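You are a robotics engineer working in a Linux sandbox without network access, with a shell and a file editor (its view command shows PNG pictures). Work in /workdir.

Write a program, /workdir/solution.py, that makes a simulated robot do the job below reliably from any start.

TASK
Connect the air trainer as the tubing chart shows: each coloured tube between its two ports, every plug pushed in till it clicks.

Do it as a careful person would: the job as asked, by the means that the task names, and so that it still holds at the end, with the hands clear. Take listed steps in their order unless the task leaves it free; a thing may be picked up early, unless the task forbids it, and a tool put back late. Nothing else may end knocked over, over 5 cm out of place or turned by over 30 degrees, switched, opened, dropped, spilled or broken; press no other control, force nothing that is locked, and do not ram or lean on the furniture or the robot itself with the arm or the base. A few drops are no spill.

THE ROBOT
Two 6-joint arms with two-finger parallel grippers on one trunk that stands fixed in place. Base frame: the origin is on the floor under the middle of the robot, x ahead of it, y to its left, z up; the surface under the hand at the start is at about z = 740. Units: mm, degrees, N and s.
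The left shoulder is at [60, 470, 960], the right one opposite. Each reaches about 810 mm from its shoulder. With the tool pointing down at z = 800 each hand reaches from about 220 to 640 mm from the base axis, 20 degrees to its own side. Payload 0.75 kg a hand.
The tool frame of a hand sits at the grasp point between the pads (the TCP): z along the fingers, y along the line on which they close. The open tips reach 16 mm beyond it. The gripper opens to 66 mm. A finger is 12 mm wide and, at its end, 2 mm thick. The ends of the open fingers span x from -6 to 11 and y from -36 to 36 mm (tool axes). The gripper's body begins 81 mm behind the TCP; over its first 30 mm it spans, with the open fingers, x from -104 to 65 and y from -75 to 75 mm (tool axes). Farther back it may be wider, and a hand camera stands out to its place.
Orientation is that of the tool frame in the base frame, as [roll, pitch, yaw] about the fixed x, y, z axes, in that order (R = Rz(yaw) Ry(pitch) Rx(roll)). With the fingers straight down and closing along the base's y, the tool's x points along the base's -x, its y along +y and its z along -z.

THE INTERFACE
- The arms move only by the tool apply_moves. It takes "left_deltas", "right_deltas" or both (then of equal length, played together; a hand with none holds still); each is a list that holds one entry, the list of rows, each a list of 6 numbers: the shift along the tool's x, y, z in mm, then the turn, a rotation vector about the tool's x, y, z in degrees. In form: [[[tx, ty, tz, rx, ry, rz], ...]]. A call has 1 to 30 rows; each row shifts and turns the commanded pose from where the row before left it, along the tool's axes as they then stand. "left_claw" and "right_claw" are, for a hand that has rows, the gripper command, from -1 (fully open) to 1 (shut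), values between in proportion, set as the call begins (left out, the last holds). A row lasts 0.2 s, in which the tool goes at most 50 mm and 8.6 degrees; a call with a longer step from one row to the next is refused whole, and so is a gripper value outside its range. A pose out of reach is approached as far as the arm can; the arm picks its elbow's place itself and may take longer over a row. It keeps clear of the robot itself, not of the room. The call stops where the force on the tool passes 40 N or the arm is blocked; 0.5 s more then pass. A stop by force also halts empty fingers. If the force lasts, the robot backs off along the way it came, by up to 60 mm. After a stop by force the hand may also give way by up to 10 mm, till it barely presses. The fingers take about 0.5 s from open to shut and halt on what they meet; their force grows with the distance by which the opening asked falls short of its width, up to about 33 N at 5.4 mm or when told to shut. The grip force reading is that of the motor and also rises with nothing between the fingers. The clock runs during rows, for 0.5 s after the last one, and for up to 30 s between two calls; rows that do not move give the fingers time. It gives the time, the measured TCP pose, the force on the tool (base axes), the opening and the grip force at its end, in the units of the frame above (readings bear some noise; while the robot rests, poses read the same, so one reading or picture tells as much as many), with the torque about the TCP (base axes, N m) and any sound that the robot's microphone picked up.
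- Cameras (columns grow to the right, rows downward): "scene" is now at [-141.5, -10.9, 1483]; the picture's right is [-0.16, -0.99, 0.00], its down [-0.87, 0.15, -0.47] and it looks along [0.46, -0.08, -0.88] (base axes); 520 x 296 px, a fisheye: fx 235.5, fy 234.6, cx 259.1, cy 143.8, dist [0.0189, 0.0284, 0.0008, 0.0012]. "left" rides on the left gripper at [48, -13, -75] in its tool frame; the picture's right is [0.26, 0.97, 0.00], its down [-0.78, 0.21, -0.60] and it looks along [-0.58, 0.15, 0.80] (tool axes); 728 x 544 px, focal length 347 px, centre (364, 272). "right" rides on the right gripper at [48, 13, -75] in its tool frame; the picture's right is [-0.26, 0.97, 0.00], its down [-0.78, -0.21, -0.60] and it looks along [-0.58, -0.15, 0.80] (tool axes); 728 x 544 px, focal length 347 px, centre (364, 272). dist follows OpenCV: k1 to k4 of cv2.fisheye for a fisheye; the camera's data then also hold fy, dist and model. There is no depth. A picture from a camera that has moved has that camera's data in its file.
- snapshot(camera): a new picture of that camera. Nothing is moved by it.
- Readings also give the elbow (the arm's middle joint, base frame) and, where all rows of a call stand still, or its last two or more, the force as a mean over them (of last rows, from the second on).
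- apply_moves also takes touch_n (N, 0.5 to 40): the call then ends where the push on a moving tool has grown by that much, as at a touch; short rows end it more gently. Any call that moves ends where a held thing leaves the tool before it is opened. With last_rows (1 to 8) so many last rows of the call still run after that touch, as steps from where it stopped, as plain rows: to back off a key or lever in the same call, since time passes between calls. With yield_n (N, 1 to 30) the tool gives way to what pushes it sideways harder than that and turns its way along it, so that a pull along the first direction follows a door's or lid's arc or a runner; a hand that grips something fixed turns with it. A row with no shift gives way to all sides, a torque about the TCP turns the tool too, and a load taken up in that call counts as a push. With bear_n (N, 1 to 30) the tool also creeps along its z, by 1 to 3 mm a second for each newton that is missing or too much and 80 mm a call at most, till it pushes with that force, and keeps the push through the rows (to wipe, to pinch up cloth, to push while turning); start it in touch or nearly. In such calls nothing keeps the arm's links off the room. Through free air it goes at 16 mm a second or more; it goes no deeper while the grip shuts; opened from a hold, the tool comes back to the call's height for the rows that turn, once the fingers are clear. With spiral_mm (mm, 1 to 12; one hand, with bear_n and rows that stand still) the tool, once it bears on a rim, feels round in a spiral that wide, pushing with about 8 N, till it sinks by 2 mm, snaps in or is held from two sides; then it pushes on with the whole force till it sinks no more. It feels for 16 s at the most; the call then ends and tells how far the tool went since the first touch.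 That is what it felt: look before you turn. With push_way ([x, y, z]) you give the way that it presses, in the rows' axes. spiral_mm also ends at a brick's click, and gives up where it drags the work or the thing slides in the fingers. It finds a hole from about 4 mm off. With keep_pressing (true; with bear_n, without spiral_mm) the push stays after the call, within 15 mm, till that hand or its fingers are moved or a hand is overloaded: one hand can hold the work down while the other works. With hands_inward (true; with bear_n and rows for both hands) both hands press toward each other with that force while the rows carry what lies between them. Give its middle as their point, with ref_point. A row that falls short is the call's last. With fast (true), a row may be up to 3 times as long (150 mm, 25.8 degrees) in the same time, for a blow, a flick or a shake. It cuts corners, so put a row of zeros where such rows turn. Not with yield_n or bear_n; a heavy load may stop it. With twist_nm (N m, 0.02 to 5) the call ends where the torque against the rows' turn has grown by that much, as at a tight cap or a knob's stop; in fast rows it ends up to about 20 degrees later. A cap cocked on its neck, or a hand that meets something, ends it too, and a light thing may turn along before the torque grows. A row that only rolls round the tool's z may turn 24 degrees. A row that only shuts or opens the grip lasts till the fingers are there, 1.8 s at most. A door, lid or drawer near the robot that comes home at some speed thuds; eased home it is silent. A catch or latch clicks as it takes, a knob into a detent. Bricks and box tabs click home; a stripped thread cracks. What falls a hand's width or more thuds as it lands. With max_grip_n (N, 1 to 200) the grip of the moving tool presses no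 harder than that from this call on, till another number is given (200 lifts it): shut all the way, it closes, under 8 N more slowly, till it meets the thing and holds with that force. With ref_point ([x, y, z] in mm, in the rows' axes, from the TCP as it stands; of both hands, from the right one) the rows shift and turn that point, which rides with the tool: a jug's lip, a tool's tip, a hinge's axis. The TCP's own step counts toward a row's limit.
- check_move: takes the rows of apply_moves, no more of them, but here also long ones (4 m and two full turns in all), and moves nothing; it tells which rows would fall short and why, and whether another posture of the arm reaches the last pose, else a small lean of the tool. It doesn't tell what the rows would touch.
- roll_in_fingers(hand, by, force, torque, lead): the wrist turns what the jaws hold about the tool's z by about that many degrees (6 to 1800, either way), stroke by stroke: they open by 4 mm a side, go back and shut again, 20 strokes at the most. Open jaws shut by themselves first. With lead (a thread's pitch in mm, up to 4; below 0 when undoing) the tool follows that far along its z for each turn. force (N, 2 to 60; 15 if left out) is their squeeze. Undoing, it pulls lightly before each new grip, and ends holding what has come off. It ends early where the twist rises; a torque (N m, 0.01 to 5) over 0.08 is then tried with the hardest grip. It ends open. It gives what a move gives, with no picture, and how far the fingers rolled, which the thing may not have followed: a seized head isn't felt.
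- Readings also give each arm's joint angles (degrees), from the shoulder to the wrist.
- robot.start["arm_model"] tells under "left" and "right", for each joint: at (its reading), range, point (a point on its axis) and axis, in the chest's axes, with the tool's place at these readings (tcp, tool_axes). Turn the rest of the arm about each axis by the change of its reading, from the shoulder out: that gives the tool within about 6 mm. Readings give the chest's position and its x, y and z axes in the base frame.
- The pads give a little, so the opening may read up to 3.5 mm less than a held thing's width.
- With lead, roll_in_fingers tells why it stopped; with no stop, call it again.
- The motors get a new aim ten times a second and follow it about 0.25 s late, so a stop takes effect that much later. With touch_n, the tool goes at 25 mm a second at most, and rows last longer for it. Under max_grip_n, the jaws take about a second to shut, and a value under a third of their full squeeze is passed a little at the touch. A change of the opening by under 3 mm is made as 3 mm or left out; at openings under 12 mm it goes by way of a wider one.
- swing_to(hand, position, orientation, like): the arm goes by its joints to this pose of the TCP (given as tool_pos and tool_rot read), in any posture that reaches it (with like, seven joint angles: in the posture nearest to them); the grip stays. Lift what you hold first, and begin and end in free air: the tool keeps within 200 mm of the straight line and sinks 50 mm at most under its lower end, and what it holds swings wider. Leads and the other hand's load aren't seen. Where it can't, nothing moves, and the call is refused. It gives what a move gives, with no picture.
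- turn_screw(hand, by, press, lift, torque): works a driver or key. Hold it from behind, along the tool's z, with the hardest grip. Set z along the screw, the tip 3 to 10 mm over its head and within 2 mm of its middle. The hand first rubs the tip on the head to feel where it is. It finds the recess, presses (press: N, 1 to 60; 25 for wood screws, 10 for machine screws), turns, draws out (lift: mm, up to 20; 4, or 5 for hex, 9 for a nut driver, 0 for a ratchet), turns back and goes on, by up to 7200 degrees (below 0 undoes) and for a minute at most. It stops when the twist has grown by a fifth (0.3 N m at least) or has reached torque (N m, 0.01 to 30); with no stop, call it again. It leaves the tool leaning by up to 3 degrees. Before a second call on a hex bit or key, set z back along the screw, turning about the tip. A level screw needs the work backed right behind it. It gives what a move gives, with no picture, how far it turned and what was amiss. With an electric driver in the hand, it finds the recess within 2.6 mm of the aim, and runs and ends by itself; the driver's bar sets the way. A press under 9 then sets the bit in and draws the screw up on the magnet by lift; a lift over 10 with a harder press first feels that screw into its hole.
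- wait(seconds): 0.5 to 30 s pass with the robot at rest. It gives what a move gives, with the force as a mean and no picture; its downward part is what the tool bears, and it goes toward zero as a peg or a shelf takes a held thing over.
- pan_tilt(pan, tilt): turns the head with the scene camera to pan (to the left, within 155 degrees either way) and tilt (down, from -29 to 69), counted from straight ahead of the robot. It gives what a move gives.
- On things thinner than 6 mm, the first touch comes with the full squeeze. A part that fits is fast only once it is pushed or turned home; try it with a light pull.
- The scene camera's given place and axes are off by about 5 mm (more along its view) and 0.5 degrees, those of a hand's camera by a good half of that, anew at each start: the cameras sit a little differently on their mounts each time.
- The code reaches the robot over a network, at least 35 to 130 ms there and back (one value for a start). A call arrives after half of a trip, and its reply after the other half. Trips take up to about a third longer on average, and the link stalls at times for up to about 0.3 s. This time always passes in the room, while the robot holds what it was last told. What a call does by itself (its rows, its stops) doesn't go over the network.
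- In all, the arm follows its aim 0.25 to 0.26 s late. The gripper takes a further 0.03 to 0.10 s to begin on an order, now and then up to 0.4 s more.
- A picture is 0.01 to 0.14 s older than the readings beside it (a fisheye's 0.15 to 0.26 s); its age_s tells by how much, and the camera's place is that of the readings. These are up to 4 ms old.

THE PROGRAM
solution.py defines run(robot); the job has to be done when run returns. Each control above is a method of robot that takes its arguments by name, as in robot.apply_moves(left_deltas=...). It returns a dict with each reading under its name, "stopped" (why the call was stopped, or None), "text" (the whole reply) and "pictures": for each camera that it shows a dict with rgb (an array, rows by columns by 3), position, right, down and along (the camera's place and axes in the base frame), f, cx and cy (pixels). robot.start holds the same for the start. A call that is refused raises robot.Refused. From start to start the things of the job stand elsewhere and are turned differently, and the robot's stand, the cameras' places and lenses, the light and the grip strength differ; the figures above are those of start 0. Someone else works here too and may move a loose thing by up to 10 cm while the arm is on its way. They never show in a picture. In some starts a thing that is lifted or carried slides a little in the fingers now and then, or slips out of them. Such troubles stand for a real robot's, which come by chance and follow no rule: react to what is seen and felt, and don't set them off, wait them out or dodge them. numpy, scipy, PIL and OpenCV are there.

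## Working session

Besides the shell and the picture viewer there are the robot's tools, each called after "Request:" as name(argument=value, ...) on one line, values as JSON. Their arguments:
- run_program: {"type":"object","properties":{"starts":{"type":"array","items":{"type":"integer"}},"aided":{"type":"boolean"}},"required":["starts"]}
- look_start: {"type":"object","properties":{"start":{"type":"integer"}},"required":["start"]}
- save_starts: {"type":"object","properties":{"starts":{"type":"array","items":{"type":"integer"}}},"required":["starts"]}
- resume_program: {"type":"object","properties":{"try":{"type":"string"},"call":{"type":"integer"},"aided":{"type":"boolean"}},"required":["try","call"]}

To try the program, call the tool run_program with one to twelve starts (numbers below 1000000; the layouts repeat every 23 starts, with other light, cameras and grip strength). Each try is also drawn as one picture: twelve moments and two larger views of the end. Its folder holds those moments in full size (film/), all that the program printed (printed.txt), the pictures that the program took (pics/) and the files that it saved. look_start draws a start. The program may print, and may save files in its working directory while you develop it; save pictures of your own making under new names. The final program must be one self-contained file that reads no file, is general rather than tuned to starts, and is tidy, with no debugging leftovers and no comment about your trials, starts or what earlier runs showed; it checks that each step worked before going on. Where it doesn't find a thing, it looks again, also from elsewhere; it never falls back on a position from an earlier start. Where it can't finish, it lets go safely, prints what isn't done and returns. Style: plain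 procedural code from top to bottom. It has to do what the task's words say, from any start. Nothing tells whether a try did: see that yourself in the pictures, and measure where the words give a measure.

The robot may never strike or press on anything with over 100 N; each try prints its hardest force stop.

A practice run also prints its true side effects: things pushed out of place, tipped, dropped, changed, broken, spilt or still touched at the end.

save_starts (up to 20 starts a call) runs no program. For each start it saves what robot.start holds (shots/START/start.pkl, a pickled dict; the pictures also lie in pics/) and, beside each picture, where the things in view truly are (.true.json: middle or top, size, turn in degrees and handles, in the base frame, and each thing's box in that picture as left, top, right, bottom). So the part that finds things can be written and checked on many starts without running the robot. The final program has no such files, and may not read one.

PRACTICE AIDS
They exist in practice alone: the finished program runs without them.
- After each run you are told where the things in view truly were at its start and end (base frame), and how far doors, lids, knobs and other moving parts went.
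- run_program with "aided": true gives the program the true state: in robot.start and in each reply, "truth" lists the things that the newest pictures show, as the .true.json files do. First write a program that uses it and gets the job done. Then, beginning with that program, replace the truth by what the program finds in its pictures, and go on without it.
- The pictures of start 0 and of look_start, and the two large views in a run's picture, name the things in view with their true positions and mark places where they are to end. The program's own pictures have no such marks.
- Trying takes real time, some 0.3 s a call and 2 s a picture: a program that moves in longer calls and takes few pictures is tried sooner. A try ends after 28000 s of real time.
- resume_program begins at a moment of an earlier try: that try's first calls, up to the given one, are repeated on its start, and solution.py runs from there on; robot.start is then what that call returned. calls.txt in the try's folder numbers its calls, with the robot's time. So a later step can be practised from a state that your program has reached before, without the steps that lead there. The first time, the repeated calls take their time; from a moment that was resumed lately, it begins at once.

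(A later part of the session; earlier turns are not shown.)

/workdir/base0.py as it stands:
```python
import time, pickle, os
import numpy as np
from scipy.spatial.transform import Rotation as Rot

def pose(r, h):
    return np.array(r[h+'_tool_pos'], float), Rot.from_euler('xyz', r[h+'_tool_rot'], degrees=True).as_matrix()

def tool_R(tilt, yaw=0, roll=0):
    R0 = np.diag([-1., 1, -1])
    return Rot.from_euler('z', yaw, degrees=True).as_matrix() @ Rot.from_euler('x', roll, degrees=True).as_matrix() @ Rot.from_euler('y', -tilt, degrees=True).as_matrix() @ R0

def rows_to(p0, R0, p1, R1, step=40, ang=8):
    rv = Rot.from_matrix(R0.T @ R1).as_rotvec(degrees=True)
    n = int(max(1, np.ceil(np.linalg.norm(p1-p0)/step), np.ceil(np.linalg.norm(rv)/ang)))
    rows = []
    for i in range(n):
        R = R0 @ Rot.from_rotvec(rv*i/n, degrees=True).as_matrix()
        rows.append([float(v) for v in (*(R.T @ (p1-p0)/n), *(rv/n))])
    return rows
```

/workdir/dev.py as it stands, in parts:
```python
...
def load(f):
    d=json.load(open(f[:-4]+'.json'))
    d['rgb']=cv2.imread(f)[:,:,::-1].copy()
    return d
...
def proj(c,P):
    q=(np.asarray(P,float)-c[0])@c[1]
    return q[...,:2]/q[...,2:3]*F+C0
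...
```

```bash
cd /workdir; cat >> dev.py <<'EOF'
HUES=dict(red=2,orange=22,yellow=46,green=138,blue=218)
HW=dict(red=(-14,11),orange=(12,35),yellow=(36,62),green=(115,160),blue=(205,235))
def chroma(rgb,col):
    f=cv2.GaussianBlur(rgb.astype(np.float32)/255,(0,0),0.8)
    hsv=cv2.cvtColor(f,cv2.COLOR_RGB2HSV)
    h=(hsv[...,0]+30)%360-30
    m=(h>=HW[col][0])&(h<=HW[col][1])&(hsv[...,1]>0.36)&(hsv[...,2]>0.12)
    a=np.radians(HUES[col]); 
    w=np.cos(a-np.radians([0,120,240]))
    return m,(rgb.astype(np.float32)@w.astype(np.float32))
def plug_pts(sh):
    A,Lb,ch,off=sh
    a=np.radians(22.5+45*np.arange(8)); k=1/np.cos(np.radians(22.5))
    return np.vstack([np.stack([a*0+off+x,r*k*np.cos(a),r*k*np.sin(a)],1) for x,r in ((-Lb/2,A/2-ch),(-Lb/2+ch,A/2),(Lb/2-ch,A/2),(Lb/2,A/2-ch))])
def outline(uv,step=3.0):
    h=cv2.convexHull(uv.astype(np.float32),returnPoints=False)[:,0]
    I,J,T,N=[],[],[],[]
    mid=uv.mean(0)
    for i,j in zip(h,np.roll(h,-1)):
        d=uv[j]-uv[i]; L=np.hypot(*d)
        if L<1.5: continue
        n=np.array([d[1],-d[0]])/L; n*=np.sign(n@(uv[i]-mid))
        k=max(1,int(L/step))
        for t in (np.arange(k)+0.5)/k: I.append(i);J.append(j);T.append(t);N.append(n)
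    return np.array(I),np.array(J),np.array(T)[:,None],np.array(N)
def edges(m,ch,p,N,rng):
    s=np.arange(-rng-3,rng+3.01,0.5)
    q=(p[:,None]+N[:,None]*s[None,:,None]).astype(np.float32)
    v=cv2.remap(ch,q[...,0],q[...,1],cv2.INTER_LINEAR,borderValue=np.nan)
    mm=cv2.remap(m.astype(np.float32),q[...,0],q[...,1],cv2.INTER_LINEAR)
    out=np.full(len(p),np.nan)
    for i in range(len(p)):
        if np.isnan(v[i]).any(): continue
        cr=np.nonzero((mm[i,6:-7]>=0.5)&(mm[i,7:-6]<0.5))[0]+6
        if not len(cr): continue
        k=cr[np.argmin(abs(s[cr]))]
        hi,lo=v[i,max(k-7,0):k-3].mean(),v[i,k+4:k+7].mean()
        if hi-lo<12: continue
        seg=np.clip((v[i,k-5:k+6]-lo)/(hi-lo),-0.2,1.2)
        out[i]=s[k-5]-0.25+0.5*seg.sum()
    return out
EOF
cat > ba2.py <<'EOF'
from dev import *
from scipy.sparse import lil_matrix
np.set_printoptions(precision=2,suppress=True,linewidth=200)
views=pickle.load(open('tmp/views.pkl','rb'))
PY=np.array([165,109,26,-26,-109,-159,-209,-259,-335,-455.])
truth={}
for v in views:
    for t in v['r']['truth']:
        if 'plug' in t['name']: truth.setdefault(v['s'],{})[tuple(t['centre'])]=t
def adj(c,x): return c[0]+x[:3], Rot.from_rotvec(x[3:],degrees=True).as_matrix()@c[1]
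def ports(v,g): return np.stack([np.full(10,v['b'][0]+g[0]),v['b'][1]+g[2:12],np.full(10,g[1])],1)
def prot(yaw): return Rot.from_euler('z',yaw+90,degrees=True).as_matrix()
good=[]
for v in views:
    v['obs']=[(np.argmin(abs(PY+v['b'][1]-o[0][1])),o[1]) for o in v['rings'] if o[2]>0.76]
    v['pl']=[]; v['ch']={}
    for col in HUES:
        m,ch=chroma(v['d']['rgb'],col); v['ch'][col]=(m,ch.astype(np.float16))
        dt=cv2.distanceTransform(m.astype(np.uint8),cv2.DIST_L2,5)
        for key,t in truth[v['s']].items():
            if not t['name'].startswith(col) or t['tilt']!=90: continue
            P=np.array(key)+[0,0,.4]+prot(t['yaw'])@[-2,0,0]
            z=((P-v['c'][0])@v['c'][1])[2]
            if z<40: continue
            u=proj(v['c'],P); rad=7.5*F/z
            if not(2*rad<u[0]<728-2*rad and 2*rad<u[1]<544-2*rad): continue
            n,lab,st,ce=cv2.connectedComponentsWithStats((dt>rad*0.75).astype(np.uint8))
            if n<2: continue
            dd=np.linalg.norm(ce[1:]-u,axis=1); k=dd.argmin()
            if dd[k]<rad*3.5: v['pl'].append((key,P,ce[k+1]))
    if len(v['obs'])>=2 and len(v['pl'])>=1 and len(v['obs'])+len(v['pl'])>=4: good.append(v)
print(len(good))
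def res(x):
    out=[]
    for k,v in enumerate(good):
        c=adj(v['c'],x[12+6*k:18+6*k]); P=ports(v,x)
        out+= [(proj(c,P[[j for j,_ in v['obs']]])-[u for _,u in v['obs']]).ravel(),0.3*(proj(c,[p[1] for p in v['pl']])-[p[2] for p in v['pl']]).ravel(),x[12+6*k:18+6*k]*np.r_[.03,.03,.03,.05,.05,.05]]
    return np.concatenate(out)
x=np.r_[-35,775,PY,np.zeros(6*len(good))]
S=lil_matrix((len(res(x)),len(x))); i=0
for k,v in enumerate(good):
    n=2*len(v['obs'])+2*len(v['pl'])+6; S[i:i+n,:12]=1; S[i:i+n,12+6*k:18+6*k]=1; i+=n
x=least_squares(res,x,loss='soft_l1',f_scale=0.5,jac_sparsity=S,x_scale='jac',max_nfev=150).x
print(x[:12]); r=res(x); print(np.percentile(abs(r),[50,90,99]))
for k,v in enumerate(good): v['c1']=adj(v['c'],x[12+6*k:18+6*k])
pickle.dump((good,x[:12],truth),open('tmp/views1.pkl','wb'))
EOF
time python3 ba2.py
```

```text
86
[ -47.04  777.93  158.68  104.79   25.3   -25.64 -103.76 -149.83 -195.93 -241.94 -309.98 -416.3 ]
[ 0.14  0.82 25.87]
real	0m16.705s
user	0m15.215s
sys	0m2.115s
```

```bash
cd /workdir; cat > ba3.py <<'EOF'
from dev import *
np.set_printoptions(precision=2,suppress=True,linewidth=200)
good,g,truth=pickle.load(open('tmp/views1.pkl','rb'))
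def adj(c,x): return c[0]+x[:3], Rot.from_rotvec(x[3:],degrees=True).as_matrix()@c[1]
pk=sorted({(v['s'],p[0]) for v in good for p in v['pl']})
# globals: 0 x,1 z,2:12 y,12:16 shape, 16:26 dx, 26:36 dz, 36: f scale, 37 edge bias, 38.. plugs (dx,dy,yaw,roll)
NG=38
G=np.r_[g,15,28,1,-2,np.zeros(22),np.zeros(4*len(pk))]
def ports(v,g): return np.stack([v['b'][0]+g[0]+g[16:26],v['b'][1]+g[2:12],g[1]+g[26:36]],1)
def plug(v,key,G):
    i=NG+4*pk.index((v['s'],key)); t=truth[v['s']][key]
    R=Rot.from_euler('xz',[G[i+3],t['yaw']+90+G[i+2]],degrees=True).as_matrix()
    return plug_pts(G[12:16])@R.T+[key[0]+G[i],key[1]+G[i+1],747.45]
def pr(c,P,G): return (proj(c,P)-C0)*(1+G[36]*0.01)+C0-0.5
def vres(v,G,c):
    out=[(pr(c,ports(v,G)[[j for j,_ in v['obs']]],G)-[u for _,u in v['obs']]).ravel()/0.15]
    for key,(I,J,T,N,q) in v['ed']:
        P=plug(v,key,G); p=pr(c,P[I]*(1-T)+P[J]*T,G)
        out.append((((p-q)*N).sum(1)+G[37])/0.7)
    return np.concatenate(out)
for it in range(14):
    rng=[8,8,6,5,4,3][min(it,5)]
    n=len(G)+6*len(good); H=np.zeros((n,n)); b=np.zeros(n); allr=[]; rr=[]
    for k,v in enumerate(good):
        c=v['c1']; v['ed']=[]
        for key,P,_ in v['pl']:
            m,ch=v['ch'][truth[v['s']][key]['name'].split()[0]]
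            uv=pr(c,plug(v,key,G),G); I,J,T,N=outline(uv); p=uv[I]*(1-T)+uv[J]*T
            e=edges(m,ch.astype(np.float32),p,N,rng); ok=np.isfinite(e)
            if ok.mean()>0.5: v['ed'].append((key,(I[ok],J[ok],T[ok],N[ok],p[ok]+N[ok]*e[ok,None])))
        r=vres(v,G,c); idx=list(range(NG))+[NG+4*pk.index((v['s'],key))+i for key,_ in v['ed'] for i in range(4)]
        Jm=[]
        for i in idx:
            G2=G.copy(); G2[i]+=1e-3; Jm.append((vres(v,G2,c)-r)/1e-3)
        for i in range(6): Jm.append((vres(v,G,adj(c,np.eye(6)[i]*1e-3))-r)/1e-3)
        Jm=np.array(Jm).T; idx+=list(range(len(G)+6*k,len(G)+6*k+6))
        w=1/(1+(r/(4 if it<4 else 1.5))**2)
        H[np.ix_(idx,idx)]+=Jm.T@(Jm*w[:,None]); b[idx]+=Jm.T@(w*r); allr.append(r[2*len(v['obs']):]*0.7); rr.append(r[:2*len(v['obs'])]*0.15)
        v['rms']=np.median(abs(r))
    pri=np.zeros(len(G)); pri[16:36]=1/0.5**2 if it>7 else 1e4; pri[NG:]=np.tile([1/.3**2,1/.3**2,1/.3**2,1/10**2],len(pk)); pri[36]=1/0.5**2 if it>7 else 1e4; pri[37]=10
    H[np.arange(len(G)),np.arange(len(G))]+=pri; b[:len(G)]+=pri*G
    d=-np.linalg.solve(H+np.eye(n)*0.05,b); G+=d[:len(G)]
    for k,v in enumerate(good): v['c1']=adj(v['c1'],d[len(G)+6*k:len(G)+6*k+6])
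    if it%3==1: print(it,G[:16],np.percentile(abs(np.concatenate(allr)),[50,90]),np.percentile(abs(np.concatenate(rr)),[50,90]))
print(G[16:26],G[26:36],G[36:38]); print(G[NG:].reshape(-1,4).T)
Cv=np.linalg.inv(H+np.eye(n)*1e-4)
for k,v in enumerate(good): v['cov']=Cv[len(G)+6*k:len(G)+6*k+6,len(G)+6*k:len(G)+6*k+6]; v.pop('ch')
pickle.dump((good,G),open('tmp/views2.pkl','wb'))
EOF
time python3 ba3.py
```

```text
1 [ -47.26  779.79  158.3   104.48   24.61  -26.35 -104.29 -150.19 -196.05 -241.94 -309.68 -415.12   15.61   25.63    0.93   -1.9 ] [0.33 1.59] [0.07 0.52]
4 [ -47.85  779.77  158.95  104.88   24.82  -26.18 -104.16 -150.11 -196.04 -241.98 -309.83 -415.51   15.42   25.78    0.91   -2.85] [0.26 0.85] [0.05 0.28]
7 [ -47.92  779.77  158.94  104.86   24.8   -26.2  -104.18 -150.14 -196.08 -242.03 -309.9  -415.62   15.35   26.05    1.03   -3.02] [0.22 0.63] [0.03 0.2 ]
10 [ -47.91  779.78  158.93  104.82   24.73  -26.25 -104.22 -150.19 -196.14 -242.08 -309.95 -415.68   15.34   26.11    1.06   -3.02] [0.21 0.61] [0.03 0.16]
13 [ -47.91  779.79  158.93  104.83   24.74  -26.25 -104.22 -150.19 -196.14 -242.08 -309.95 -415.68   15.34   26.12    1.07   -3.02] [0.21 0.6 ] [0.03 0.15]
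[ 0.04  0.04 -0.07 -0.06  0.02  0.03  0.04 -0.03 -0.01  0.  ] [ 0.11  0.13  0.11  0.08  0.01 -0.03 -0.07 -0.06 -0.08 -0.21] [-0.01 -0.39]
[[-0.26 -0.03 -0.22  0.01 -0.05  0.23 -0.08 -0.03  0.18 -0.14 -0.23  0.23  0.22 -0.13 -0.2   0.27  0.05  0.12 -0.27  0.15 -0.    0.56 -0.09 -0.16  0.19  0.02 -0.21 -0.14]
 [ 0.24 -0.02  0.91 -0.22 -0.32 -0.03 -0.41 -0.65  0.16 -0.34 -0.48  0.06 -0.02  0.58  0.25  0.18 -0.19  0.41 -0.3   0.13  0.09  0.13  0.33 -0.15 -0.13  0.28 -0.23 -0.25]
 [-0.34 -0.17 -0.28  0.28 -0.09 -0.33  0.01 -0.24 -0.17  0.02  0.45  0.18 -0.2  -0.03  0.28 -0.26  0.03  0.43 -0.17  0.   -0.3   0.16  0.14 -0.15 -0.12 -0.31  0.02 -0.71]
 [-1.06 -4.1   1.55  1.79 -3.78 -1.24 -0.89  0.94  1.01  1.32  0.88  1.89 -1.53 -1.48 -0.58 -2.83 -7.55 -0.24 -7.01  6.37 -0.48  0.23 -3.28 -0.57 -2.27 -1.78 -0.96  5.41]]
real	0m23.566s
user	0m39.879s
sys	0m0.591s
```

```bash
cd /workdir; cat >> dev.py <<'EOF'
JI=[0,1,3,4,5,6]
def tool(r,h): return np.array(r[h+'_tool_pos']), Rot.from_euler('xyz',r[h+'_tool_rot'],degrees=True).as_matrix()
def rv(v): return cv2.Rodrigues(np.radians(np.asarray(v,float)))[0]
def vr(R): return np.degrees(cv2.Rodrigues(R)[0][:,0])
def fk(M,q):
    R=np.eye(3); t=np.array([0,0,960.]); A=[];Pt=[]
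    for k,j in enumerate(JI):
        a=np.array(M['axis'][j]); a/=np.linalg.norm(a); p=np.array(M['point'][j])
        A.append(R@a); Pt.append(R@p+t)
        Rj=rv(a*(q[k]-M['at'][j])); t=t+R@(p-Rj@p); R=R@Rj
    p=R@M['tcp']+t; A=np.array(A); Pt=np.array(Pt)
    u,s,vt=np.linalg.svd(np.array(M['tool_axes']).T)
    return p,R@u@vt,np.vstack([np.cross(A,p-Pt).T*np.pi/180,A.T]),A,Pt
def ik(M,p,R,q):
    q=np.array(q,float)
    for i in range(8):
        p0,R0,J=fk(M,q)[:3]
        q=q+np.linalg.solve(J,np.r_[p-p0,vr(R@R0.T)])
    return q
EOF
python3 - <<'EOF'
from dev import *
np.set_printoptions(precision=2,suppress=True,linewidth=200)
good,G=pickle.load(open('tmp/views2.pkl','rb'))
for s,h in [(0,'left'),(0,'right'),(5,'left'),(9,'right')]:
    M=pickle.load(open(f'shots/{s}/start.pkl','rb'))['arm_model'][h]
    print(s,h)
    for v in good:
        if v['s']!=s or v['h']!=h or np.sqrt(np.diag(v['cov']))[3:].max()>0.12: continue
        q=np.array(v['r'][h+'_joint angles'])[JI]; p,R=tool(v['r'],h); p0,R0,J=fk(M,q)[:3]
        dR=v['c1'][1]@v['c'][1].T; pt=v['c1'][0]+dR@(p-v['c'][0])
        print(q.round(0),'fk %.1f'%np.linalg.norm(p0-p),'dp',pt-p,'dR',vr(dR),'dq',ik(M,pt,dR@R,q)-ik(M,p,R,q))
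EOF
```

```text
0 left
[ 34.  17. 117.   6.  31.  34.] fk 0.3 dp [2.11 3.27 1.61] dR [-1.35  1.19  1.66] dq [-1.32 -0.14 -0.14  3.01  0.65 -1.74]
[ 45.  21. 106. -21.  40.  69.] fk 0.6 dp [ 1.14  4.62 -0.19] dR [-1.35  1.4   1.38] dq [-1.31 -0.34  0.25  2.93 -0.25 -1.72]
[ 64.  20. 112. -54.  53. 100.] fk 0.6 dp [-0.05  7.04 -1.33] dR [-0.74  1.58  1.73] dq [-1.05 -0.66  0.45  2.21 -0.37 -0.76]
[ 56.  11. 118. -44.  30.  93.] fk 0.6 dp [ 2.47  5.55 -0.06] dR [-0.94  1.62  1.64] dq [-1.31 -0.41  0.04  3.47 -0.24 -2.08]
[ 61.  39.  66. -18.  73.  88.] fk 0.6 dp [-0.54  3.85 -0.2 ] dR [-1.18  1.74  0.74] dq [-0.91 -0.86  1.19  2.14 -0.68 -0.58]
[ 74.  50.  62. -44.  71.  95.] fk 0.5 dp [ 1.1   6.01 -2.  ] dR [-0.74  1.85  1.07] dq [-0.84 -1.01  1.49  1.91 -0.87  0.04]
[ 71.  52.  57. -30.  70.  96.] fk 0.4 dp [ 0.44  4.38 -2.1 ] dR [-0.78  1.64  1.07] dq [-0.75 -0.79  1.4   1.76 -0.87  0.15]
[ 64.  52.  50. -16.  67.  65.] fk 0.7 dp [ 1.69  3.65 -0.21] dR [-1.1   1.71  0.7 ] dq [-0.95 -0.84  1.36  2.13 -0.88 -0.5 ]
[ 66.  59.  32. -13.  84.  82.] fk 0.4 dp [ 0.11  3.29 -0.12] dR [-1.08  1.77  0.24] dq [-0.82 -1.8   3.27  2.08 -1.79 -0.25]
0 right
[ 67.   8. 113. -42.  48. 105.] fk 0.4 dp [0.53 7.92 2.19] dR [-2.72 -2.83  4.23] dq [ 1.37  0.94 -0.64 -3.58  0.47 -1.55]
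[ 70.  23.  96. -40.  66. 111.] fk 0.4 dp [2.28 7.76 3.05] dR [-2.64 -2.47  4.1 ] dq [ 1.15  0.97 -0.84 -3.42  0.44 -1.98]
[50. 32. 82. -8. 51. 54.] fk 0.7 dp [-1.5   3.66 -1.73] dR [-2.8  -2.78  4.18] dq [ 1.49  0.47 -0.15 -3.95 -0.09 -1.14]
[ 58.  26.  88. -14.  53.  42.] fk 0.2 dp [-1.34  3.35 -1.25] dR [-2.56 -2.79  4.17] dq [ 1.43  0.53 -0.18 -3.68  0.11 -1.36]
[ 72.  44.  70. -37.  75.  93.] fk 0.4 dp [1.35 6.31 1.82] dR [-2.51 -2.52  3.82] dq [ 1.14  1.05 -0.9  -3.53  0.44 -1.85]
[ 71.  40.  70. -32.  67.  94.] fk 0.5 dp [0.2  6.01 1.16] dR [-2.51 -2.96  3.8 ] dq [ 1.21  1.04 -0.98 -3.51  0.48 -1.93]
5 left
9 right
[ 46.  14. 117. -33.  28.  53.] fk 0.2 dp [-1.19  2.91  1.58] dR [ 3.12  0.4  -0.28] dq [-0.68 -0.75  1.01  2.49 -2.91 -1.03]
[ 43.  17. 104.  -9.  35.  28.] fk 0.7 dp [0.46 2.34 3.74] dR [ 3.27 -0.06 -0.38] dq [-0.78 -0.91  1.2   3.64 -2.75 -2.19]
[41. 36. 83. -2. 46. 25.] fk 0.3 dp [-0.    3.65  3.  ] dR [ 3.1  -0.16 -0.58] dq [-0.5  -0.92  1.49  3.03 -2.73 -1.45]
[47. 34. 77. -5. 57. 49.] fk 0.3 dp [-2.21  4.09  2.71] dR [ 3.25  0.19 -0.25] dq [-0.39 -1.25  1.94  2.7  -2.99 -0.97]
[ 53.  40.  77. -21.  51.  51.] fk 0.2 dp [-3.3   3.71  1.73] dR [3.3  0.81 0.01] dq [-0.43 -1.3   1.96  2.62 -3.17 -0.74]
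[ 60.  32.  90. -43.  32.  70.] fk 0.6 dp [-3.18  2.35  3.07] dR [2.85 1.32 0.1 ] dq [-0.4  -1.03  1.24  1.86 -2.71  0.04]
[ 60.  43.  68. -40.  50.  78.] fk 0.4 dp [-4.25  1.45  1.56] dR [2.86 1.52 0.44] dq [-0.41 -1.59  2.21  2.18 -2.94  0.11]
[ 65.  50.  58. -28.  66.  60.] fk 0.7 dp [-5.34  2.84  1.89] dR [3.12 1.74 0.44] dq [-0.34 -2.02  2.91  2.57 -3.4  -0.14]
[ 66.  60.  33. -17.  82.  71.] fk 0.6 dp [-6.23  2.42  2.78] dR [3.34 1.6  0.72] dq [-0.3  -4.12  7.19  2.69 -5.58  0.3 ]
[58. 64. 32. -6. 66. 39.] fk 1.0 dp [-4.1   3.28  5.58] dR [3.46 0.99 0.34] dq [-0.39 -3.62  6.51  2.89 -5.35 -0.7 ]
```

```bash
cd /workdir; cat > kin1.py <<'EOF'
from dev import *
np.set_printoptions(precision=2,suppress=True,linewidth=220)
good,G=pickle.load(open('tmp/views2.pkl','rb'))
D=np.pi/180
def skew(a): return np.array([[0,-a[2],a[1]],[a[2],0,-a[0]],[-a[1],a[0],0]])
def feats(M,v,h,qprev):
    q=np.array(v['r'][h+'_joint angles'])[JI]; p,R,J,A,Pt=fk(M,q); c=v['c'][0]
    Jc=np.vstack([np.cross(A,c-Pt).T*D,A.T])
    f={}
    f['off']=Jc*1.5
    f['cam']=np.block([[R*2,R*0],[R*0,R*0.25]])
    f['tool']=np.block([[R*1,-skew(c-p)@R*D*1.5],[R*0,R*1.5]])
    f['base']=np.block([[np.eye(3)*3,-skew(c-Pt[0])*D*0.4],[R*0,np.eye(3)*0.4]])
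    u=lambda a:a/np.linalg.norm(a)
    f['len']=np.vstack([np.array([u(Pt[2]-Pt[1]),u(Pt[4]-Pt[2]),u(p-Pt[4]),A[1]]).T*3,np.zeros((3,4))])
    ax=[(u(np.cross(A[0],A[1])),Pt[1]),(u(Pt[2]-Pt[1]),Pt[2]),(u(np.cross(A[2],Pt[2]-Pt[1])),Pt[2]),(u(np.cross(A[2],A[3])),Pt[2]),(u(np.cross(A[3],A[4])),Pt[4]),(u(np.cross(A[4],A[5])),Pt[4])]
    f['tilt']=np.array([np.r_[np.cross(a,c-o)*D,a] for a,o in ax]).T*0.5
    ms=[((Pt[1]+Pt[2])/2,0.8,1),((Pt[2]+Pt[4])/2,0.7,3),((Pt[4]+p)/2,0.9,5)]
    tau=np.array([sum(np.cross(x-Pt[j],[0,0,-9.81*m])@A[j]/1000 for x,m,k in ms if k>=j) for j in range(6)])
    f['sag']=(Jc*tau)[:,1:5]*0.5
    f['back']=Jc*np.tanh((q-qprev)/0.5)*0.3
    f['gain']=Jc*(q-[55,35,80,-20,55,70])*0.02
    return f
for names in ['off cam','off cam tool','off cam len','off cam base','off cam tool base','off cam sag','off cam tool sag','off cam back','off cam gain','off cam tool len base tilt','off cam tool len base tilt sag','off cam tool len base tilt sag back','off cam tool len base tilt sag back gain']:
  names=names.split(); out=[];ev=0; sol=[]; RR=[]
  for s in (0,5,9):
    log=pickle.load(open(f'runs/006_start{s}/log.pkl','rb')); ts=[r['time'] for r in log]
    for h in ('left','right'):
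        M=pickle.load(open(f'shots/{s}/start.pkl','rb'))['arm_model'][h]
        X=[];Y=[];raw=[]
        for v in good:
            if v['s']!=s or v['h']!=h or v['rms']>0.6: continue
            qp=np.array(log[ts.index(v['r']['time'])-1][h+'_joint angles'])[JI]
            f=feats(M,v,h,qp); W=np.linalg.inv(np.linalg.cholesky(v['cov']*2+np.diag([.2,.2,.2,.05,.05,.05])**2))
            Xr=np.hstack([f[n] for n in names]); y=np.r_[v['c1'][0]-v['c'][0],vr(v['c1'][1]@v['c'][1].T)]
            X.append(W@Xr); Y.append(W@y); raw.append((Xr,y,v))
        X=np.vstack(X);Y=np.concatenate(Y); w=np.ones(len(Y))
        for it in range(5):
            H=X.T@(X*w[:,None])+np.eye(X.shape[1]); th=np.linalg.solve(H,X.T@(w*Y)); r=Y-X@th; w=1/(1+(r/3)**2)
        ev+=9*np.log1p((r/3)**2).sum()+th@th+np.linalg.slogdet(H)[1]
        out.append(np.sqrt(np.median(r**2))*1.48); sol.append(th)
        RR+=[y-Xr@th for Xr,y,v in raw if np.sqrt(np.diag(v['cov']))[3:].max()<0.12]
  print(names,np.array(out),round(ev),np.std(RR,0))
print(np.array(sol).round(1))
EOF
python3 kin1.py
```

```text
['off', 'cam'] [0.74 0.84 1.59 0.99 0.95 2.15] 1794 [0.46 0.51 0.68 0.08 0.17 0.08]
['off', 'cam', 'tool'] [0.71 0.84 3.3  1.   0.92 2.14] 1925 [0.46 0.51 0.7  0.09 0.18 0.08]
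['off', 'cam', 'len'] [0.79 0.68 3.79 0.67 0.74 1.22] 1783 [0.34 0.45 0.52 0.08 0.14 0.08]
['off', 'cam', 'base'] [0.71 0.46 0.96 0.45 0.7  0.51] 1497 [0.26 0.36 0.45 0.07 0.12 0.06]
['off', 'cam', 'tool', 'base'] [0.69 0.45 1.62 0.47 0.69 0.51] 1602 [0.25 0.37 0.45 0.07 0.12 0.06]
['off', 'cam', 'sag'] [0.74 0.73 2.92 0.74 1.07 1.93] 1896 [0.55 0.47 0.64 0.08 0.18 0.07]
['off', 'cam', 'tool', 'sag'] [0.74 0.78 2.6  0.76 0.95 1.8 ] 1929 [0.5  0.48 0.67 0.1  0.19 0.07]
['off', 'cam', 'back'] [0.8  0.65 2.63 0.86 0.76 1.64] 1982 [0.5  0.5  0.65 0.09 0.16 0.07]
['off', 'cam', 'gain'] [0.64 0.76 4.64 0.91 0.83 1.79] 2007 [0.47 0.43 0.63 0.08 0.16 0.07]
['off', 'cam', 'tool', 'len', 'base', 'tilt'] [0.66 0.4  1.52 0.38 0.8  0.36] 1686 [0.2  0.34 0.45 0.09 0.1  0.08]
['off', 'cam', 'tool', 'len', 'base', 'tilt', 'sag'] [0.56 0.33 1.59 0.39 3.95 0.33] 1876 [0.17 1.23 0.86 0.26 0.1  0.24]
['off', 'cam', 'tool', 'len', 'base', 'tilt', 'sag', 'back'] [0.56 0.3  1.28 0.4  1.61 0.34] 2023 [0.35 6.32 1.04 1.   0.19 0.68]
['off', 'cam', 'tool', 'len', 'base', 'tilt', 'sag', 'back', 'gain'] [0.52 0.3  1.11 0.3  1.12 0.38] 1905 [0.28 2.04 0.49 0.33 0.09 0.2 ]
[[-0.3  0.5 -0.3  1.3  0.  -0.1 -0.2  1.   0.  -0.1 -0.  -0.1 -0.1  0.5  0.   0.1  0.   0.1  0.5 -0.4  0.1  0.4 -0.2  0.6  0.6 -0.5  0.2  0.1 -0.2  0.5 -0.1 -0.4 -0.2 -0.1 -0.  -0.1  0.   0.2 -0.   0.  -0.   0.  -0.
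  -0.  -0.2 -0.1  0.1 -0.1  0.  -0. ]
 [ 0.6  0.3 -0.2 -2.1  0.1 -0.7  0.6  0.9  0.1 -0.2  0.1 -0.2  0.3  0.5  0.1 -0.  -0.  -0.7 -0.1 -0.4  0.2  0.1  0.1  0.5  0.  -0.8 -0.4  0.2  0.3 -0.1  0.  -0.   0.2  0.  -0.1  0.1 -0.3 -0.2  0.  -0.  -0.   0.  -0.
  -0.1  0.   0.2  0.  -0.1  0.   0. ]
 [-1.3 -0.3  1.4  1.8  0.5  0.4 -1.6  1.1 -0.3 -0.   0.  -0.1 -0.8  0.6 -0.1  0.9  2.  -0.4 -0.3 -0.6 -0.4 -1.  -0.9  0.8 -0.1 -2.4  1.5  0.3 -0.  -0.9 -2.3 -1.1 -2.2  1.6  0.4 -1.3  0.2 -0.6  0.1 -0.1  0.1 -0.2  0.3
   0.8  1.2  1.8 -0.1  0.3  2.3 -0. ]
 [ 0.9  0.3 -0.3 -2.6 -0.6 -0.   0.1 -0.2 -0.6  0.  -0.   0.   0.1 -0.1 -0.3 -0.1  0.1 -0.  -0.1 -0.2 -0.9  0.3 -0.8  0.7  0.5 -0.4 -0.5  0.2 -0.3 -0.2  0.2  0.4  0.1  0.   0.   0.1 -0.3  0.4 -0.  -0.  -0.  -0.1  0.1
  -0.1  0.   0.1  0.1 -0.1  0.1  0.1]
 [-0.3 -0.3  1.3 -1.4 -0.9  2.7  1.3 -1.2 -0.3  0.6  0.6 -0.4  0.6 -0.6 -0.2  2.3  2.7 -2.7  2.2 -0.9 -0.5  0.4  0.  -0.9  2.2 -1.  -1.8  0.1  0.4  1.4 -0.5 -0.5  1.4  1.3  0.4  0.4 -1.  -2.4 -2.1  0.8  2.8 -0.7 -1.1
   1.7  1.3 -0.5  1.4 -0.1  6.4 -1.1]
 [-0.2 -0.4 -0.5  1.3 -0.9 -0.3 -0.1 -0.8  0.2  0.1  0.   0.  -0.  -0.4  0.1 -0.1  0.1 -0.3 -1.  -0.3  0.3  0.3 -1.3 -0.4 -0.4  0.7  1.3 -0.  -0.4  0.1  0.   0.4 -0.1 -0.1  0.   0.  -0.2  0.5  0.   0.1  0.   0.   0.
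  -0.   0.1  0.3  0.2 -0.2  0.1 -0.1]]
```

```bash
cd /workdir; cp base0.py solution.py; cat >> solution.py <<'EOF'
def run(robot):
    log = []
    h = 'left'
    cmd = {h: pose(robot.start, h) for h in ('left', 'right')}
    def rec(r, tag):
        r['cmd'] = dict(cmd); r['tag'] = tag; log.append(r)
    def go(p, R, tag, step=40, **kw):
        p = np.array(p, float)
        rows = rows_to(*cmd[h], p, R, step)
        r = robot.apply_moves(**{h+'_deltas': [rows]}, **kw)
        cmd[h] = (p, R); rec(r, tag)
    def wait(n):
        for i in range(n): rec(robot.wait(seconds=0.5), 'wait')
    R = tool_R(30)
    p = np.array([440., 140, 820])
    go(p, R, 'big'); wait(5)
    for d, n in (((1,0,0),10), ((-1,0,0),8), ((0,1,0),8), ((0,-1,0),8), ((0,0,1),6), ((0,0,-1),6)):
        for i in range(n):
            p = p + np.array(d)*1.5
            go(p, R, str(d))
        wait(2)
    p = np.array([470., 0, 800]); go(p, tool_R(45), 'big'); wait(5)
    go(p+[20,0,0], tool_R(45), 'slow', 2); wait(3)
    go(p+[20,0,0], tool_R(30), 'big'); wait(5)
    pickle.dump(log, open('log.pkl', 'wb'))
EOF
```

```text
(no output)
```

Request:
run_program(starts=[0])

```text
start 0: the program ran to its end; ended at 77 s after 80 calls; force stops 0; side effects: none; picture: runs/007_start0/film.png
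truly, at the start (base frame, mm): red link tube middle [329.0, 30.0, 743.0]; red tube plug middle [478.0, 41.0, 747.0], turned -116.0 degrees; red tube plug middle [412.0, -94.0, 747.0], turned -116.0 degrees; green link tube middle [380.0, 177.0, 743.0]; green tube plug middle [474.0, 191.0, 747.0], turned -103.0 degrees; green tube plug middle [459.0, 124.0, 747.0], turned -102.0 degrees; yellow link tube middle [259.0, -236.0, 745.0]; yellow tube plug middle [351.0, -213.0, 748.0], turned -97.0 degrees; yellow tube plug middle [344.0, -279.0, 748.0], turned -96.0 degrees; blue link tube middle [309.0, 319.0, 743.0]; blue tube plug middle [409.0, 313.0, 747.0], turned -113.0 degrees; blue tube plug middle [382.0, 251.0, 747.0], turned -113.0 degrees; orange link tube middle [326.0, -229.0, 743.0]; orange tube plug middle [405.0, -149.0, 747.0], turned -62.0 degrees; orange tube plug middle [436.0, -209.0, 747.0], turned -62.0 degrees; start valve button middle [567.0, 63.0, 830.0], slid to -0.0 (shut 0.0, open 5.0)
truly, at the end (base frame, mm): red link tube middle [329.0, 30.0, 743.0]; red tube plug middle [478.0, 41.0, 747.0], turned -116.0 degrees; red tube plug middle [412.0, -94.0, 747.0], turned -116.0 degrees; green link tube middle [380.0, 177.0, 743.0]; green tube plug middle [474.0, 191.0, 747.0], turned -103.0 degrees; green tube plug middle [459.0, 124.0, 747.0], turned -102.0 degrees; yellow link tube middle [259.0, -236.0, 745.0]; yellow tube plug middle [351.0, -213.0, 748.0], turned -97.0 degrees; yellow tube plug middle [344.0, -279.0, 748.0], turned -96.0 degrees; blue link tube middle [309.0, 319.0, 743.0]; blue tube plug middle [409.0, 313.0, 747.0], turned -113.0 degrees; blue tube plug middle [382.0, 251.0, 747.0], turned -113.0 degrees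; orange link tube middle [326.0, -229.0, 743.0]; orange tube plug middle [405.0, -149.0, 747.0], turned -62.0 degrees; orange tube plug middle [436.0, -209.0, 747.0], turned -62.0 degrees; start valve button middle [567.0, 63.0, 830.0], slid to -0.0 (shut 0.0, open 5.0)
truly, parts that move: start valve button slides from 0 (shut) to 5 (open) mm: -0 at the start, -0 to -0 on the way, -0 at the end
```

```bash
cd /workdir; python3 - <<'EOF'
from dev import *
import glob
np.set_printoptions(precision=2,suppress=True,linewidth=220,sign=' ',floatmode='fixed')
log=pickle.load(open(sorted(glob.glob('runs/*/log.pkl'))[-1],'rb'))
h='left'; M=pickle.load(open(f'shots/0/start.pkl','rb'))['arm_model'][h]
qp=None
for r in log:
    q0=np.array(r[h+'_joint angles'])[JI]; p,R=tool(r,h)
    q=ik(M,p,R,q0); qc=ik(M,*r['cmd'][h],q0)
    if qp is None: qp=q
    print('%5.1f %-10s'%(r['time'],r['tag'].replace(' ','')),np.array2string(p-r['cmd'][h][0],precision=1),'e',q-qc,'dq',q-qp); qp=q
EOF
```

```text
  1.8 big        [-2.3 -5.0  7.6] e [ 0.43 -0.77 -0.52  1.54  0.71 -1.09] dq [ 0.00  0.00  0.00  0.00  0.00  0.00]
  2.9 wait       [-1.5 -5.3  6.9] e [ 0.42 -0.66 -0.43  0.93  0.34 -0.79] dq [-0.01  0.11  0.09 -0.61 -0.37  0.30]
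  4.0 wait       [-1.5 -5.1  6.6] e [ 0.38 -0.64 -0.44  1.09  0.33 -0.96] dq [-0.05  0.02 -0.01  0.16 -0.01 -0.17]
  5.1 wait       [-1.6 -4.9  6.4] e [ 0.40 -0.61 -0.45  1.04  0.42 -0.89] dq [ 0.02  0.03 -0.01 -0.05  0.09  0.07]
  6.2 wait       [-1.7 -4.5  6.1] e [ 0.38 -0.62 -0.34  0.96  0.34 -0.82] dq [-0.02 -0.02  0.11 -0.07 -0.08  0.07]
  7.3 wait       [-1.7 -4.3  5.9] e [ 0.36 -0.62 -0.29  0.93  0.29 -0.78] dq [-0.02  0.00  0.05 -0.04 -0.05  0.03]
  8.1 (1,0,0)    [-2.9 -3.5  5.1] e [ 0.41 -0.68 -0.03  0.87  0.27 -0.61] dq [-0.10  0.08  0.00  0.08  0.00 -0.12]
  8.9 (1,0,0)    [-4.0 -2.3  2.9] e [ 0.40 -0.54  0.12  1.04  0.35 -0.56] dq [-0.16  0.29 -0.12  0.30  0.10 -0.23]
  9.7 (1,0,0)    [-4.5 -2.7  1.6] e [ 0.51 -0.35  0.08  0.85  0.38 -0.25] dq [-0.04  0.33 -0.30 -0.05  0.06  0.02]
 10.5 (1,0,0)    [-3.8 -1.9  1.7] e [ 0.38 -0.38  0.13  0.87  0.31 -0.38] dq [-0.29  0.11 -0.22  0.15 -0.05 -0.42]
 11.3 (1,0,0)    [-4.0 -2.0  1.4] e [ 0.39 -0.37  0.19  0.82  0.22 -0.39] dq [-0.14  0.15 -0.21  0.09 -0.07 -0.30]
 12.1 (1,0,0)    [-3.8 -2.5  1.2] e [ 0.41 -0.27  0.05  0.85  0.26 -0.41] dq [-0.13  0.24 -0.40  0.16  0.07 -0.30]
 12.8 (1,0,0)    [-3.5 -2.3  2.0] e [ 0.38 -0.35 -0.01  0.94  0.40 -0.48] dq [-0.18  0.07 -0.34  0.23  0.17 -0.35]
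 13.7 (1,0,0)    [-4.0 -1.4  1.9] e [ 0.38 -0.44  0.20  0.81  0.41 -0.33] dq [-0.15  0.05 -0.06  0.00  0.04 -0.14]
 14.4 (1,0,0)    [-3.6 -1.8  1.9] e [ 0.34 -0.40  0.12  0.88  0.33 -0.43] dq [-0.18  0.19 -0.36  0.21 -0.05 -0.39]
 15.2 (1,0,0)    [-4.4 -0.9  1.7] e [ 0.33 -0.52  0.36  0.93  0.30 -0.52] dq [-0.16  0.02 -0.03  0.18  0.01 -0.38]
 16.3 wait       [-3.9 -1.3  2.2] e [ 0.30 -0.51  0.21  1.06  0.34 -0.62] dq [-0.03  0.01 -0.15  0.14  0.04 -0.10]
 17.4 wait       [-3.5 -1.4  2.5] e [ 0.30 -0.50  0.17  0.93  0.35 -0.53] dq [-0.00  0.01 -0.04 -0.13  0.00  0.09]
 18.2 (-1,0,0)   [-1.8 -1.4  2.6] e [ 0.13 -0.35 -0.14  1.10  0.40 -0.86] dq [-0.02  0.01 -0.04  0.03  0.02 -0.05]
 19.0 (-1,0,0)   [-0.1 -1.3  2.6] e [-0.03 -0.18 -0.47  1.24  0.49 -1.26] dq [-0.01  0.03 -0.05  0.00  0.06 -0.11]
 19.8 (-1,0,0)   [ 1.5 -1.4  2.6] e [-0.14 -0.02 -0.73  1.19  0.48 -1.36] dq [ 0.03  0.01  0.02 -0.19 -0.03  0.19]
 20.6 (-1,0,0)   [ 2.4 -0.9  2.1] e [-0.26  0.08 -0.81  1.17  0.45 -1.17] dq [ 0.03 -0.04  0.19 -0.15 -0.06  0.47]
 21.4 (-1,0,0)   [ 3.0  0.3  0.7] e [-0.39  0.26 -0.84  1.16  0.49 -1.23] dq [ 0.01  0.03  0.24 -0.14  0.01  0.23]
 22.2 (-1,0,0)   [ 2.7  1.0 -0.5] e [-0.43  0.34 -0.74  1.15  0.45 -1.18] dq [ 0.12 -0.06  0.37 -0.15 -0.07  0.33]
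 23.0 (-1,0,0)   [ 3.4  0.5 -0.6] e [-0.47  0.45 -0.93  1.24  0.44 -1.41] dq [ 0.11 -0.03  0.08 -0.04 -0.04  0.06]
 23.8 (-1,0,0)   [ 2.6  0.6 -2.4] e [-0.40  0.63 -0.85  1.15  0.39 -1.19] dq [ 0.22  0.03  0.34 -0.22 -0.07  0.51]
 24.9 wait       [ 2.5  0.6 -2.5] e [-0.36  0.67 -0.90  1.12  0.52 -1.13] dq [ 0.04  0.04 -0.05 -0.03  0.13  0.06]
 26.0 wait       [ 2.3  0.7 -2.5] e [-0.35  0.64 -0.85  1.10  0.50 -1.09] dq [ 0.01 -0.03  0.06 -0.02 -0.02  0.04]
 26.8 (0,1,0)    [ 1.3  0.0 -3.5] e [-0.21  0.77 -0.89  1.15  0.57 -1.06] dq [ 0.02 -0.03  0.27 -0.06 -0.11  0.06]
 27.6 (0,1,0)    [ 0.1 -0.7 -4.9] e [-0.07  0.89 -0.81  1.14  0.45 -1.13] dq [ 0.01 -0.04  0.38 -0.12 -0.29 -0.03]
 28.4 (0,1,0)    [-0.6 -1.5 -5.8] e [ 0.01  0.99 -0.82  1.25  0.34 -1.29] dq [-0.05 -0.06  0.30 -0.00 -0.28 -0.13]
 29.2 (0,1,0)    [-1.4 -1.9 -5.3] e [ 0.14  0.92 -0.80  1.26  0.50 -1.30] dq [ 0.00 -0.23  0.32 -0.10 -0.02  0.02]
 30.0 (0,1,0)    [-2.1 -2.8 -6.2] e [ 0.28  1.04 -0.81  1.16  0.42 -1.14] dq [ 0.00 -0.04  0.30 -0.21 -0.25  0.19]
 30.8 (0,1,0)    [-2.0 -3.3 -5.9] e [ 0.30  1.05 -0.89  1.25  0.44 -1.14] dq [-0.11 -0.15  0.22 -0.02 -0.15  0.03]
 31.6 (0,1,0)    [-1.5 -2.6 -6.1] e [ 0.19  1.05 -0.83  1.22  0.35 -1.19] dq [-0.24 -0.16  0.36 -0.14 -0.27 -0.03]
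 32.4 (0,1,0)    [-2.1 -3.1 -5.9] e [ 0.31  1.04 -0.86  1.22  0.48 -1.19] dq [-0.01 -0.17  0.27 -0.11 -0.03  0.03]
 33.5 wait       [-1.5 -2.5 -4.9] e [ 0.21  0.88 -0.77  1.15  0.42 -1.16] dq [-0.10 -0.16  0.09 -0.07 -0.06  0.04]
 34.6 wait       [-1.6 -2.3 -4.8] e [ 0.20  0.84 -0.72  1.14  0.41 -1.15] dq [-0.01 -0.04  0.06 -0.01 -0.01  0.01]
 35.4 (0,-1,0)   [-1.6 -0.5 -4.8] e [ 0.07  0.68 -0.43  1.00  0.34 -1.09] dq [ 0.00  0.01 -0.01 -0.03  0.10  0.03]
 36.2 (0,-1,0)   [-1.6  1.0 -4.7] e [-0.08  0.54 -0.22  1.11  0.29 -1.21] dq [-0.02  0.01 -0.09  0.23  0.12 -0.14]
 37.0 (0,-1,0)   [-1.6  2.7 -4.5] e [-0.23  0.33  0.12  1.01  0.11 -1.21] dq [-0.02 -0.05  0.04  0.01 -0.00 -0.03]
 37.8 (0,-1,0)   [-1.3  3.8 -4.1] e [-0.29  0.22  0.27  0.79  0.13 -0.89] dq [ 0.07  0.05 -0.15 -0.12  0.19  0.29]
 38.6 (0,-1,0)   [-0.2  4.7 -2.8] e [-0.51  0.03  0.30  1.00  0.04 -1.13] dq [-0.09 -0.03 -0.27  0.32  0.09 -0.27]
 39.4 (0,-1,0)   [-0.5  3.8 -1.1] e [-0.37 -0.16  0.33  0.82  0.10 -0.93] dq [ 0.27 -0.03 -0.28 -0.07  0.23  0.18]
 40.2 (0,-1,0)   [ 0.1  3.5  0.7] e [-0.42 -0.31  0.16  1.12  0.27 -1.07] dq [ 0.08  0.01 -0.47  0.41  0.35 -0.17]
 41.0 (0,-1,0)   [ 0.7  3.2  1.8] e [-0.44 -0.43  0.19  0.91  0.14 -0.85] dq [ 0.11  0.05 -0.28 -0.10  0.04  0.18]
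 42.1 wait       [ 0.8  3.0  1.9] e [-0.43 -0.41  0.13  0.94  0.18 -0.89] dq [ 0.01  0.02 -0.06  0.03  0.04 -0.04]
 43.2 wait       [ 0.9  2.8  2.0] e [-0.42 -0.39  0.07  0.98  0.22 -0.93] dq [ 0.01  0.02 -0.06  0.03  0.04 -0.04]
 44.0 (0,0,1)    [ 0.5  3.1  0.3] e [-0.39 -0.19  0.08  0.91  0.24 -0.68] dq [ 0.03  0.02 -0.03  0.12  0.19  0.01]
 44.8 (0,0,1)    [ 0.5  3.1 -1.2] e [-0.38  0.00  0.07  0.72  0.14 -0.36] dq [ 0.01  0.02 -0.04 -0.01  0.07  0.10]
 45.6 (0,0,1)    [-0.5  3.4 -2.7] e [-0.31  0.15  0.09  0.83  0.29 -0.32] dq [ 0.07 -0.03 -0.02  0.29  0.31 -0.19]
 46.4 (0,0,1)    [-0.9  3.7 -4.3] e [-0.29  0.32  0.13  0.78  0.26 -0.36] dq [ 0.01 -0.01  0.00  0.13  0.13 -0.27]
 47.2 (0,0,1)    [-1.0  3.7 -5.7] e [-0.28  0.52  0.05  0.80  0.28 -0.32] dq [ 0.01  0.03 -0.11  0.20  0.19 -0.18]
 48.0 (0,0,1)    [-1.6  4.1 -7.5] e [-0.24  0.70  0.12  0.69  0.28 -0.20] dq [ 0.04  0.00  0.03  0.07  0.16 -0.10]
 49.1 wait       [-1.5  3.8 -7.2] e [-0.26  0.67  0.11  0.77  0.21 -0.29] dq [-0.01 -0.03 -0.01  0.08 -0.07 -0.09]
 50.2 wait       [-1.1  3.5 -7.0] e [-0.27  0.71 -0.03  0.84  0.28 -0.39] dq [-0.01  0.05 -0.14  0.08  0.06 -0.11]
 51.0 (0,0,-1)   [-1.1  3.3 -5.3] e [-0.26  0.53 -0.12  1.06  0.49 -0.65] dq [ 0.02 -0.00 -0.05  0.04  0.05 -0.03]
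 51.9 (0,0,-1)   [-0.2  3.0 -3.1] e [-0.23  0.32 -0.09  0.60  0.47 -0.50] dq [ 0.03 -0.04  0.07 -0.64 -0.19  0.37]
 52.6 (0,0,-1)   [ 0.8  2.1 -0.7] e [-0.19  0.12 -0.13  0.22  0.40 -0.26] dq [ 0.04 -0.02 -0.01 -0.56 -0.23  0.47]
 53.5 (0,0,-1)   [ 1.0  1.7  1.0] e [-0.20 -0.06 -0.22  0.48  0.50 -0.58] dq [-0.02  0.00 -0.05  0.08 -0.07 -0.09]
 54.2 (0,0,-1)   [ 1.7  0.6  3.1] e [-0.18 -0.27 -0.23  0.27  0.32 -0.30] dq [ 0.03 -0.02  0.02 -0.40 -0.34  0.51]
 55.0 (0,0,-1)   [ 2.0  0.3  4.7] e [-0.18 -0.44 -0.25  0.31  0.35 -0.41] dq [-0.00  0.00  0.01 -0.14 -0.13  0.12]
 56.1 wait       [ 2.0  0.1  4.7] e [-0.16 -0.42 -0.29  0.33  0.38 -0.41] dq [ 0.02  0.02 -0.04  0.01  0.02 -0.00]
 57.2 wait       [ 1.9  0.1  4.5] e [-0.15 -0.41 -0.26  0.29  0.35 -0.36] dq [ 0.01  0.01  0.02 -0.03 -0.02  0.05]
 58.6 big        [ 0.3  1.5  1.4] e [-0.20 -0.32  0.10  0.81  0.11 -0.88] dq [ 10.82  23.52 -34.38 -13.24  13.14  12.65]
 59.7 wait       [ 1.7  1.4  1.4] e [-0.19  0.05 -0.51  0.59  0.59 -0.94] dq [ 0.01  0.37 -0.61 -0.22  0.48 -0.06]
 60.8 wait       [ 1.8  1.2  1.5] e [-0.19  0.08 -0.61  0.63  0.63 -1.00] dq [ 0.00  0.04 -0.09  0.04  0.04 -0.06]
 61.9 wait       [ 1.8  1.1  1.6] e [-0.16  0.09 -0.59  0.48  0.64 -0.87] dq [ 0.03  0.01  0.01 -0.14  0.01  0.13]
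 63.0 wait       [ 1.8  0.9  1.6] e [-0.15  0.13 -0.67  0.51  0.67 -0.91] dq [ 0.01  0.04 -0.07  0.03  0.03 -0.03]
 64.1 wait       [ 1.9  0.6  1.7] e [-0.15  0.16 -0.76  0.55  0.67 -0.90] dq [ 0.00  0.03 -0.09  0.04  0.01  0.01]
 66.7 slow       [-3.1 -2.2  0.8] e [ 0.42  0.06 -0.29  0.14  0.57 -0.00] dq [-1.24  2.07 -4.01  1.14  0.01 -2.79]
 67.8 wait       [-2.9 -2.3  0.8] e [ 0.41  0.10 -0.37  0.17  0.58 -0.06] dq [-0.01  0.04 -0.09  0.03  0.02 -0.05]
 68.9 wait       [-2.8 -2.3  0.9] e [ 0.38  0.03 -0.26  0.14  0.44 -0.03] dq [-0.03 -0.07  0.12 -0.03 -0.15  0.03]
 70.0 wait       [-2.6 -2.3  0.9] e [ 0.37  0.10 -0.40  0.19  0.55 -0.04] dq [-0.00  0.07 -0.15  0.05  0.11 -0.01]
 71.0 big        [ 0.3  0.0  0.7] e [ 0.07  0.25 -0.61 -0.18  0.63  0.09] dq [ -3.82   2.70 -11.91  22.92   8.22 -21.35]
 72.1 wait       [-0.6 -0.5  0.6] e [ 0.08  0.42 -1.06  0.32  1.09 -0.01] dq [ 0.01  0.17 -0.45  0.49  0.46 -0.10]
 73.2 wait       [-0.5 -0.6  0.6] e [ 0.06  0.37 -0.97  0.35  0.94 -0.03] dq [-0.02 -0.05  0.09  0.04 -0.14 -0.02]
 74.3 wait       [-0.4 -0.6  0.7] e [ 0.05  0.38 -1.01  0.36  0.96 -0.06] dq [-0.01  0.01 -0.04  0.01  0.02 -0.02]
 75.4 wait       [-0.3 -0.7  0.7] e [ 0.05  0.42 -1.09  0.38  1.00 -0.08] dq [-0.00  0.04 -0.09  0.01  0.04 -0.03]
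 76.5 wait       [-0.2 -0.8  0.7] e [ 0.07  0.43 -1.07  0.26  0.95  0.01] dq [ 0.02  0.01  0.02 -0.12 -0.05  0.09]
```

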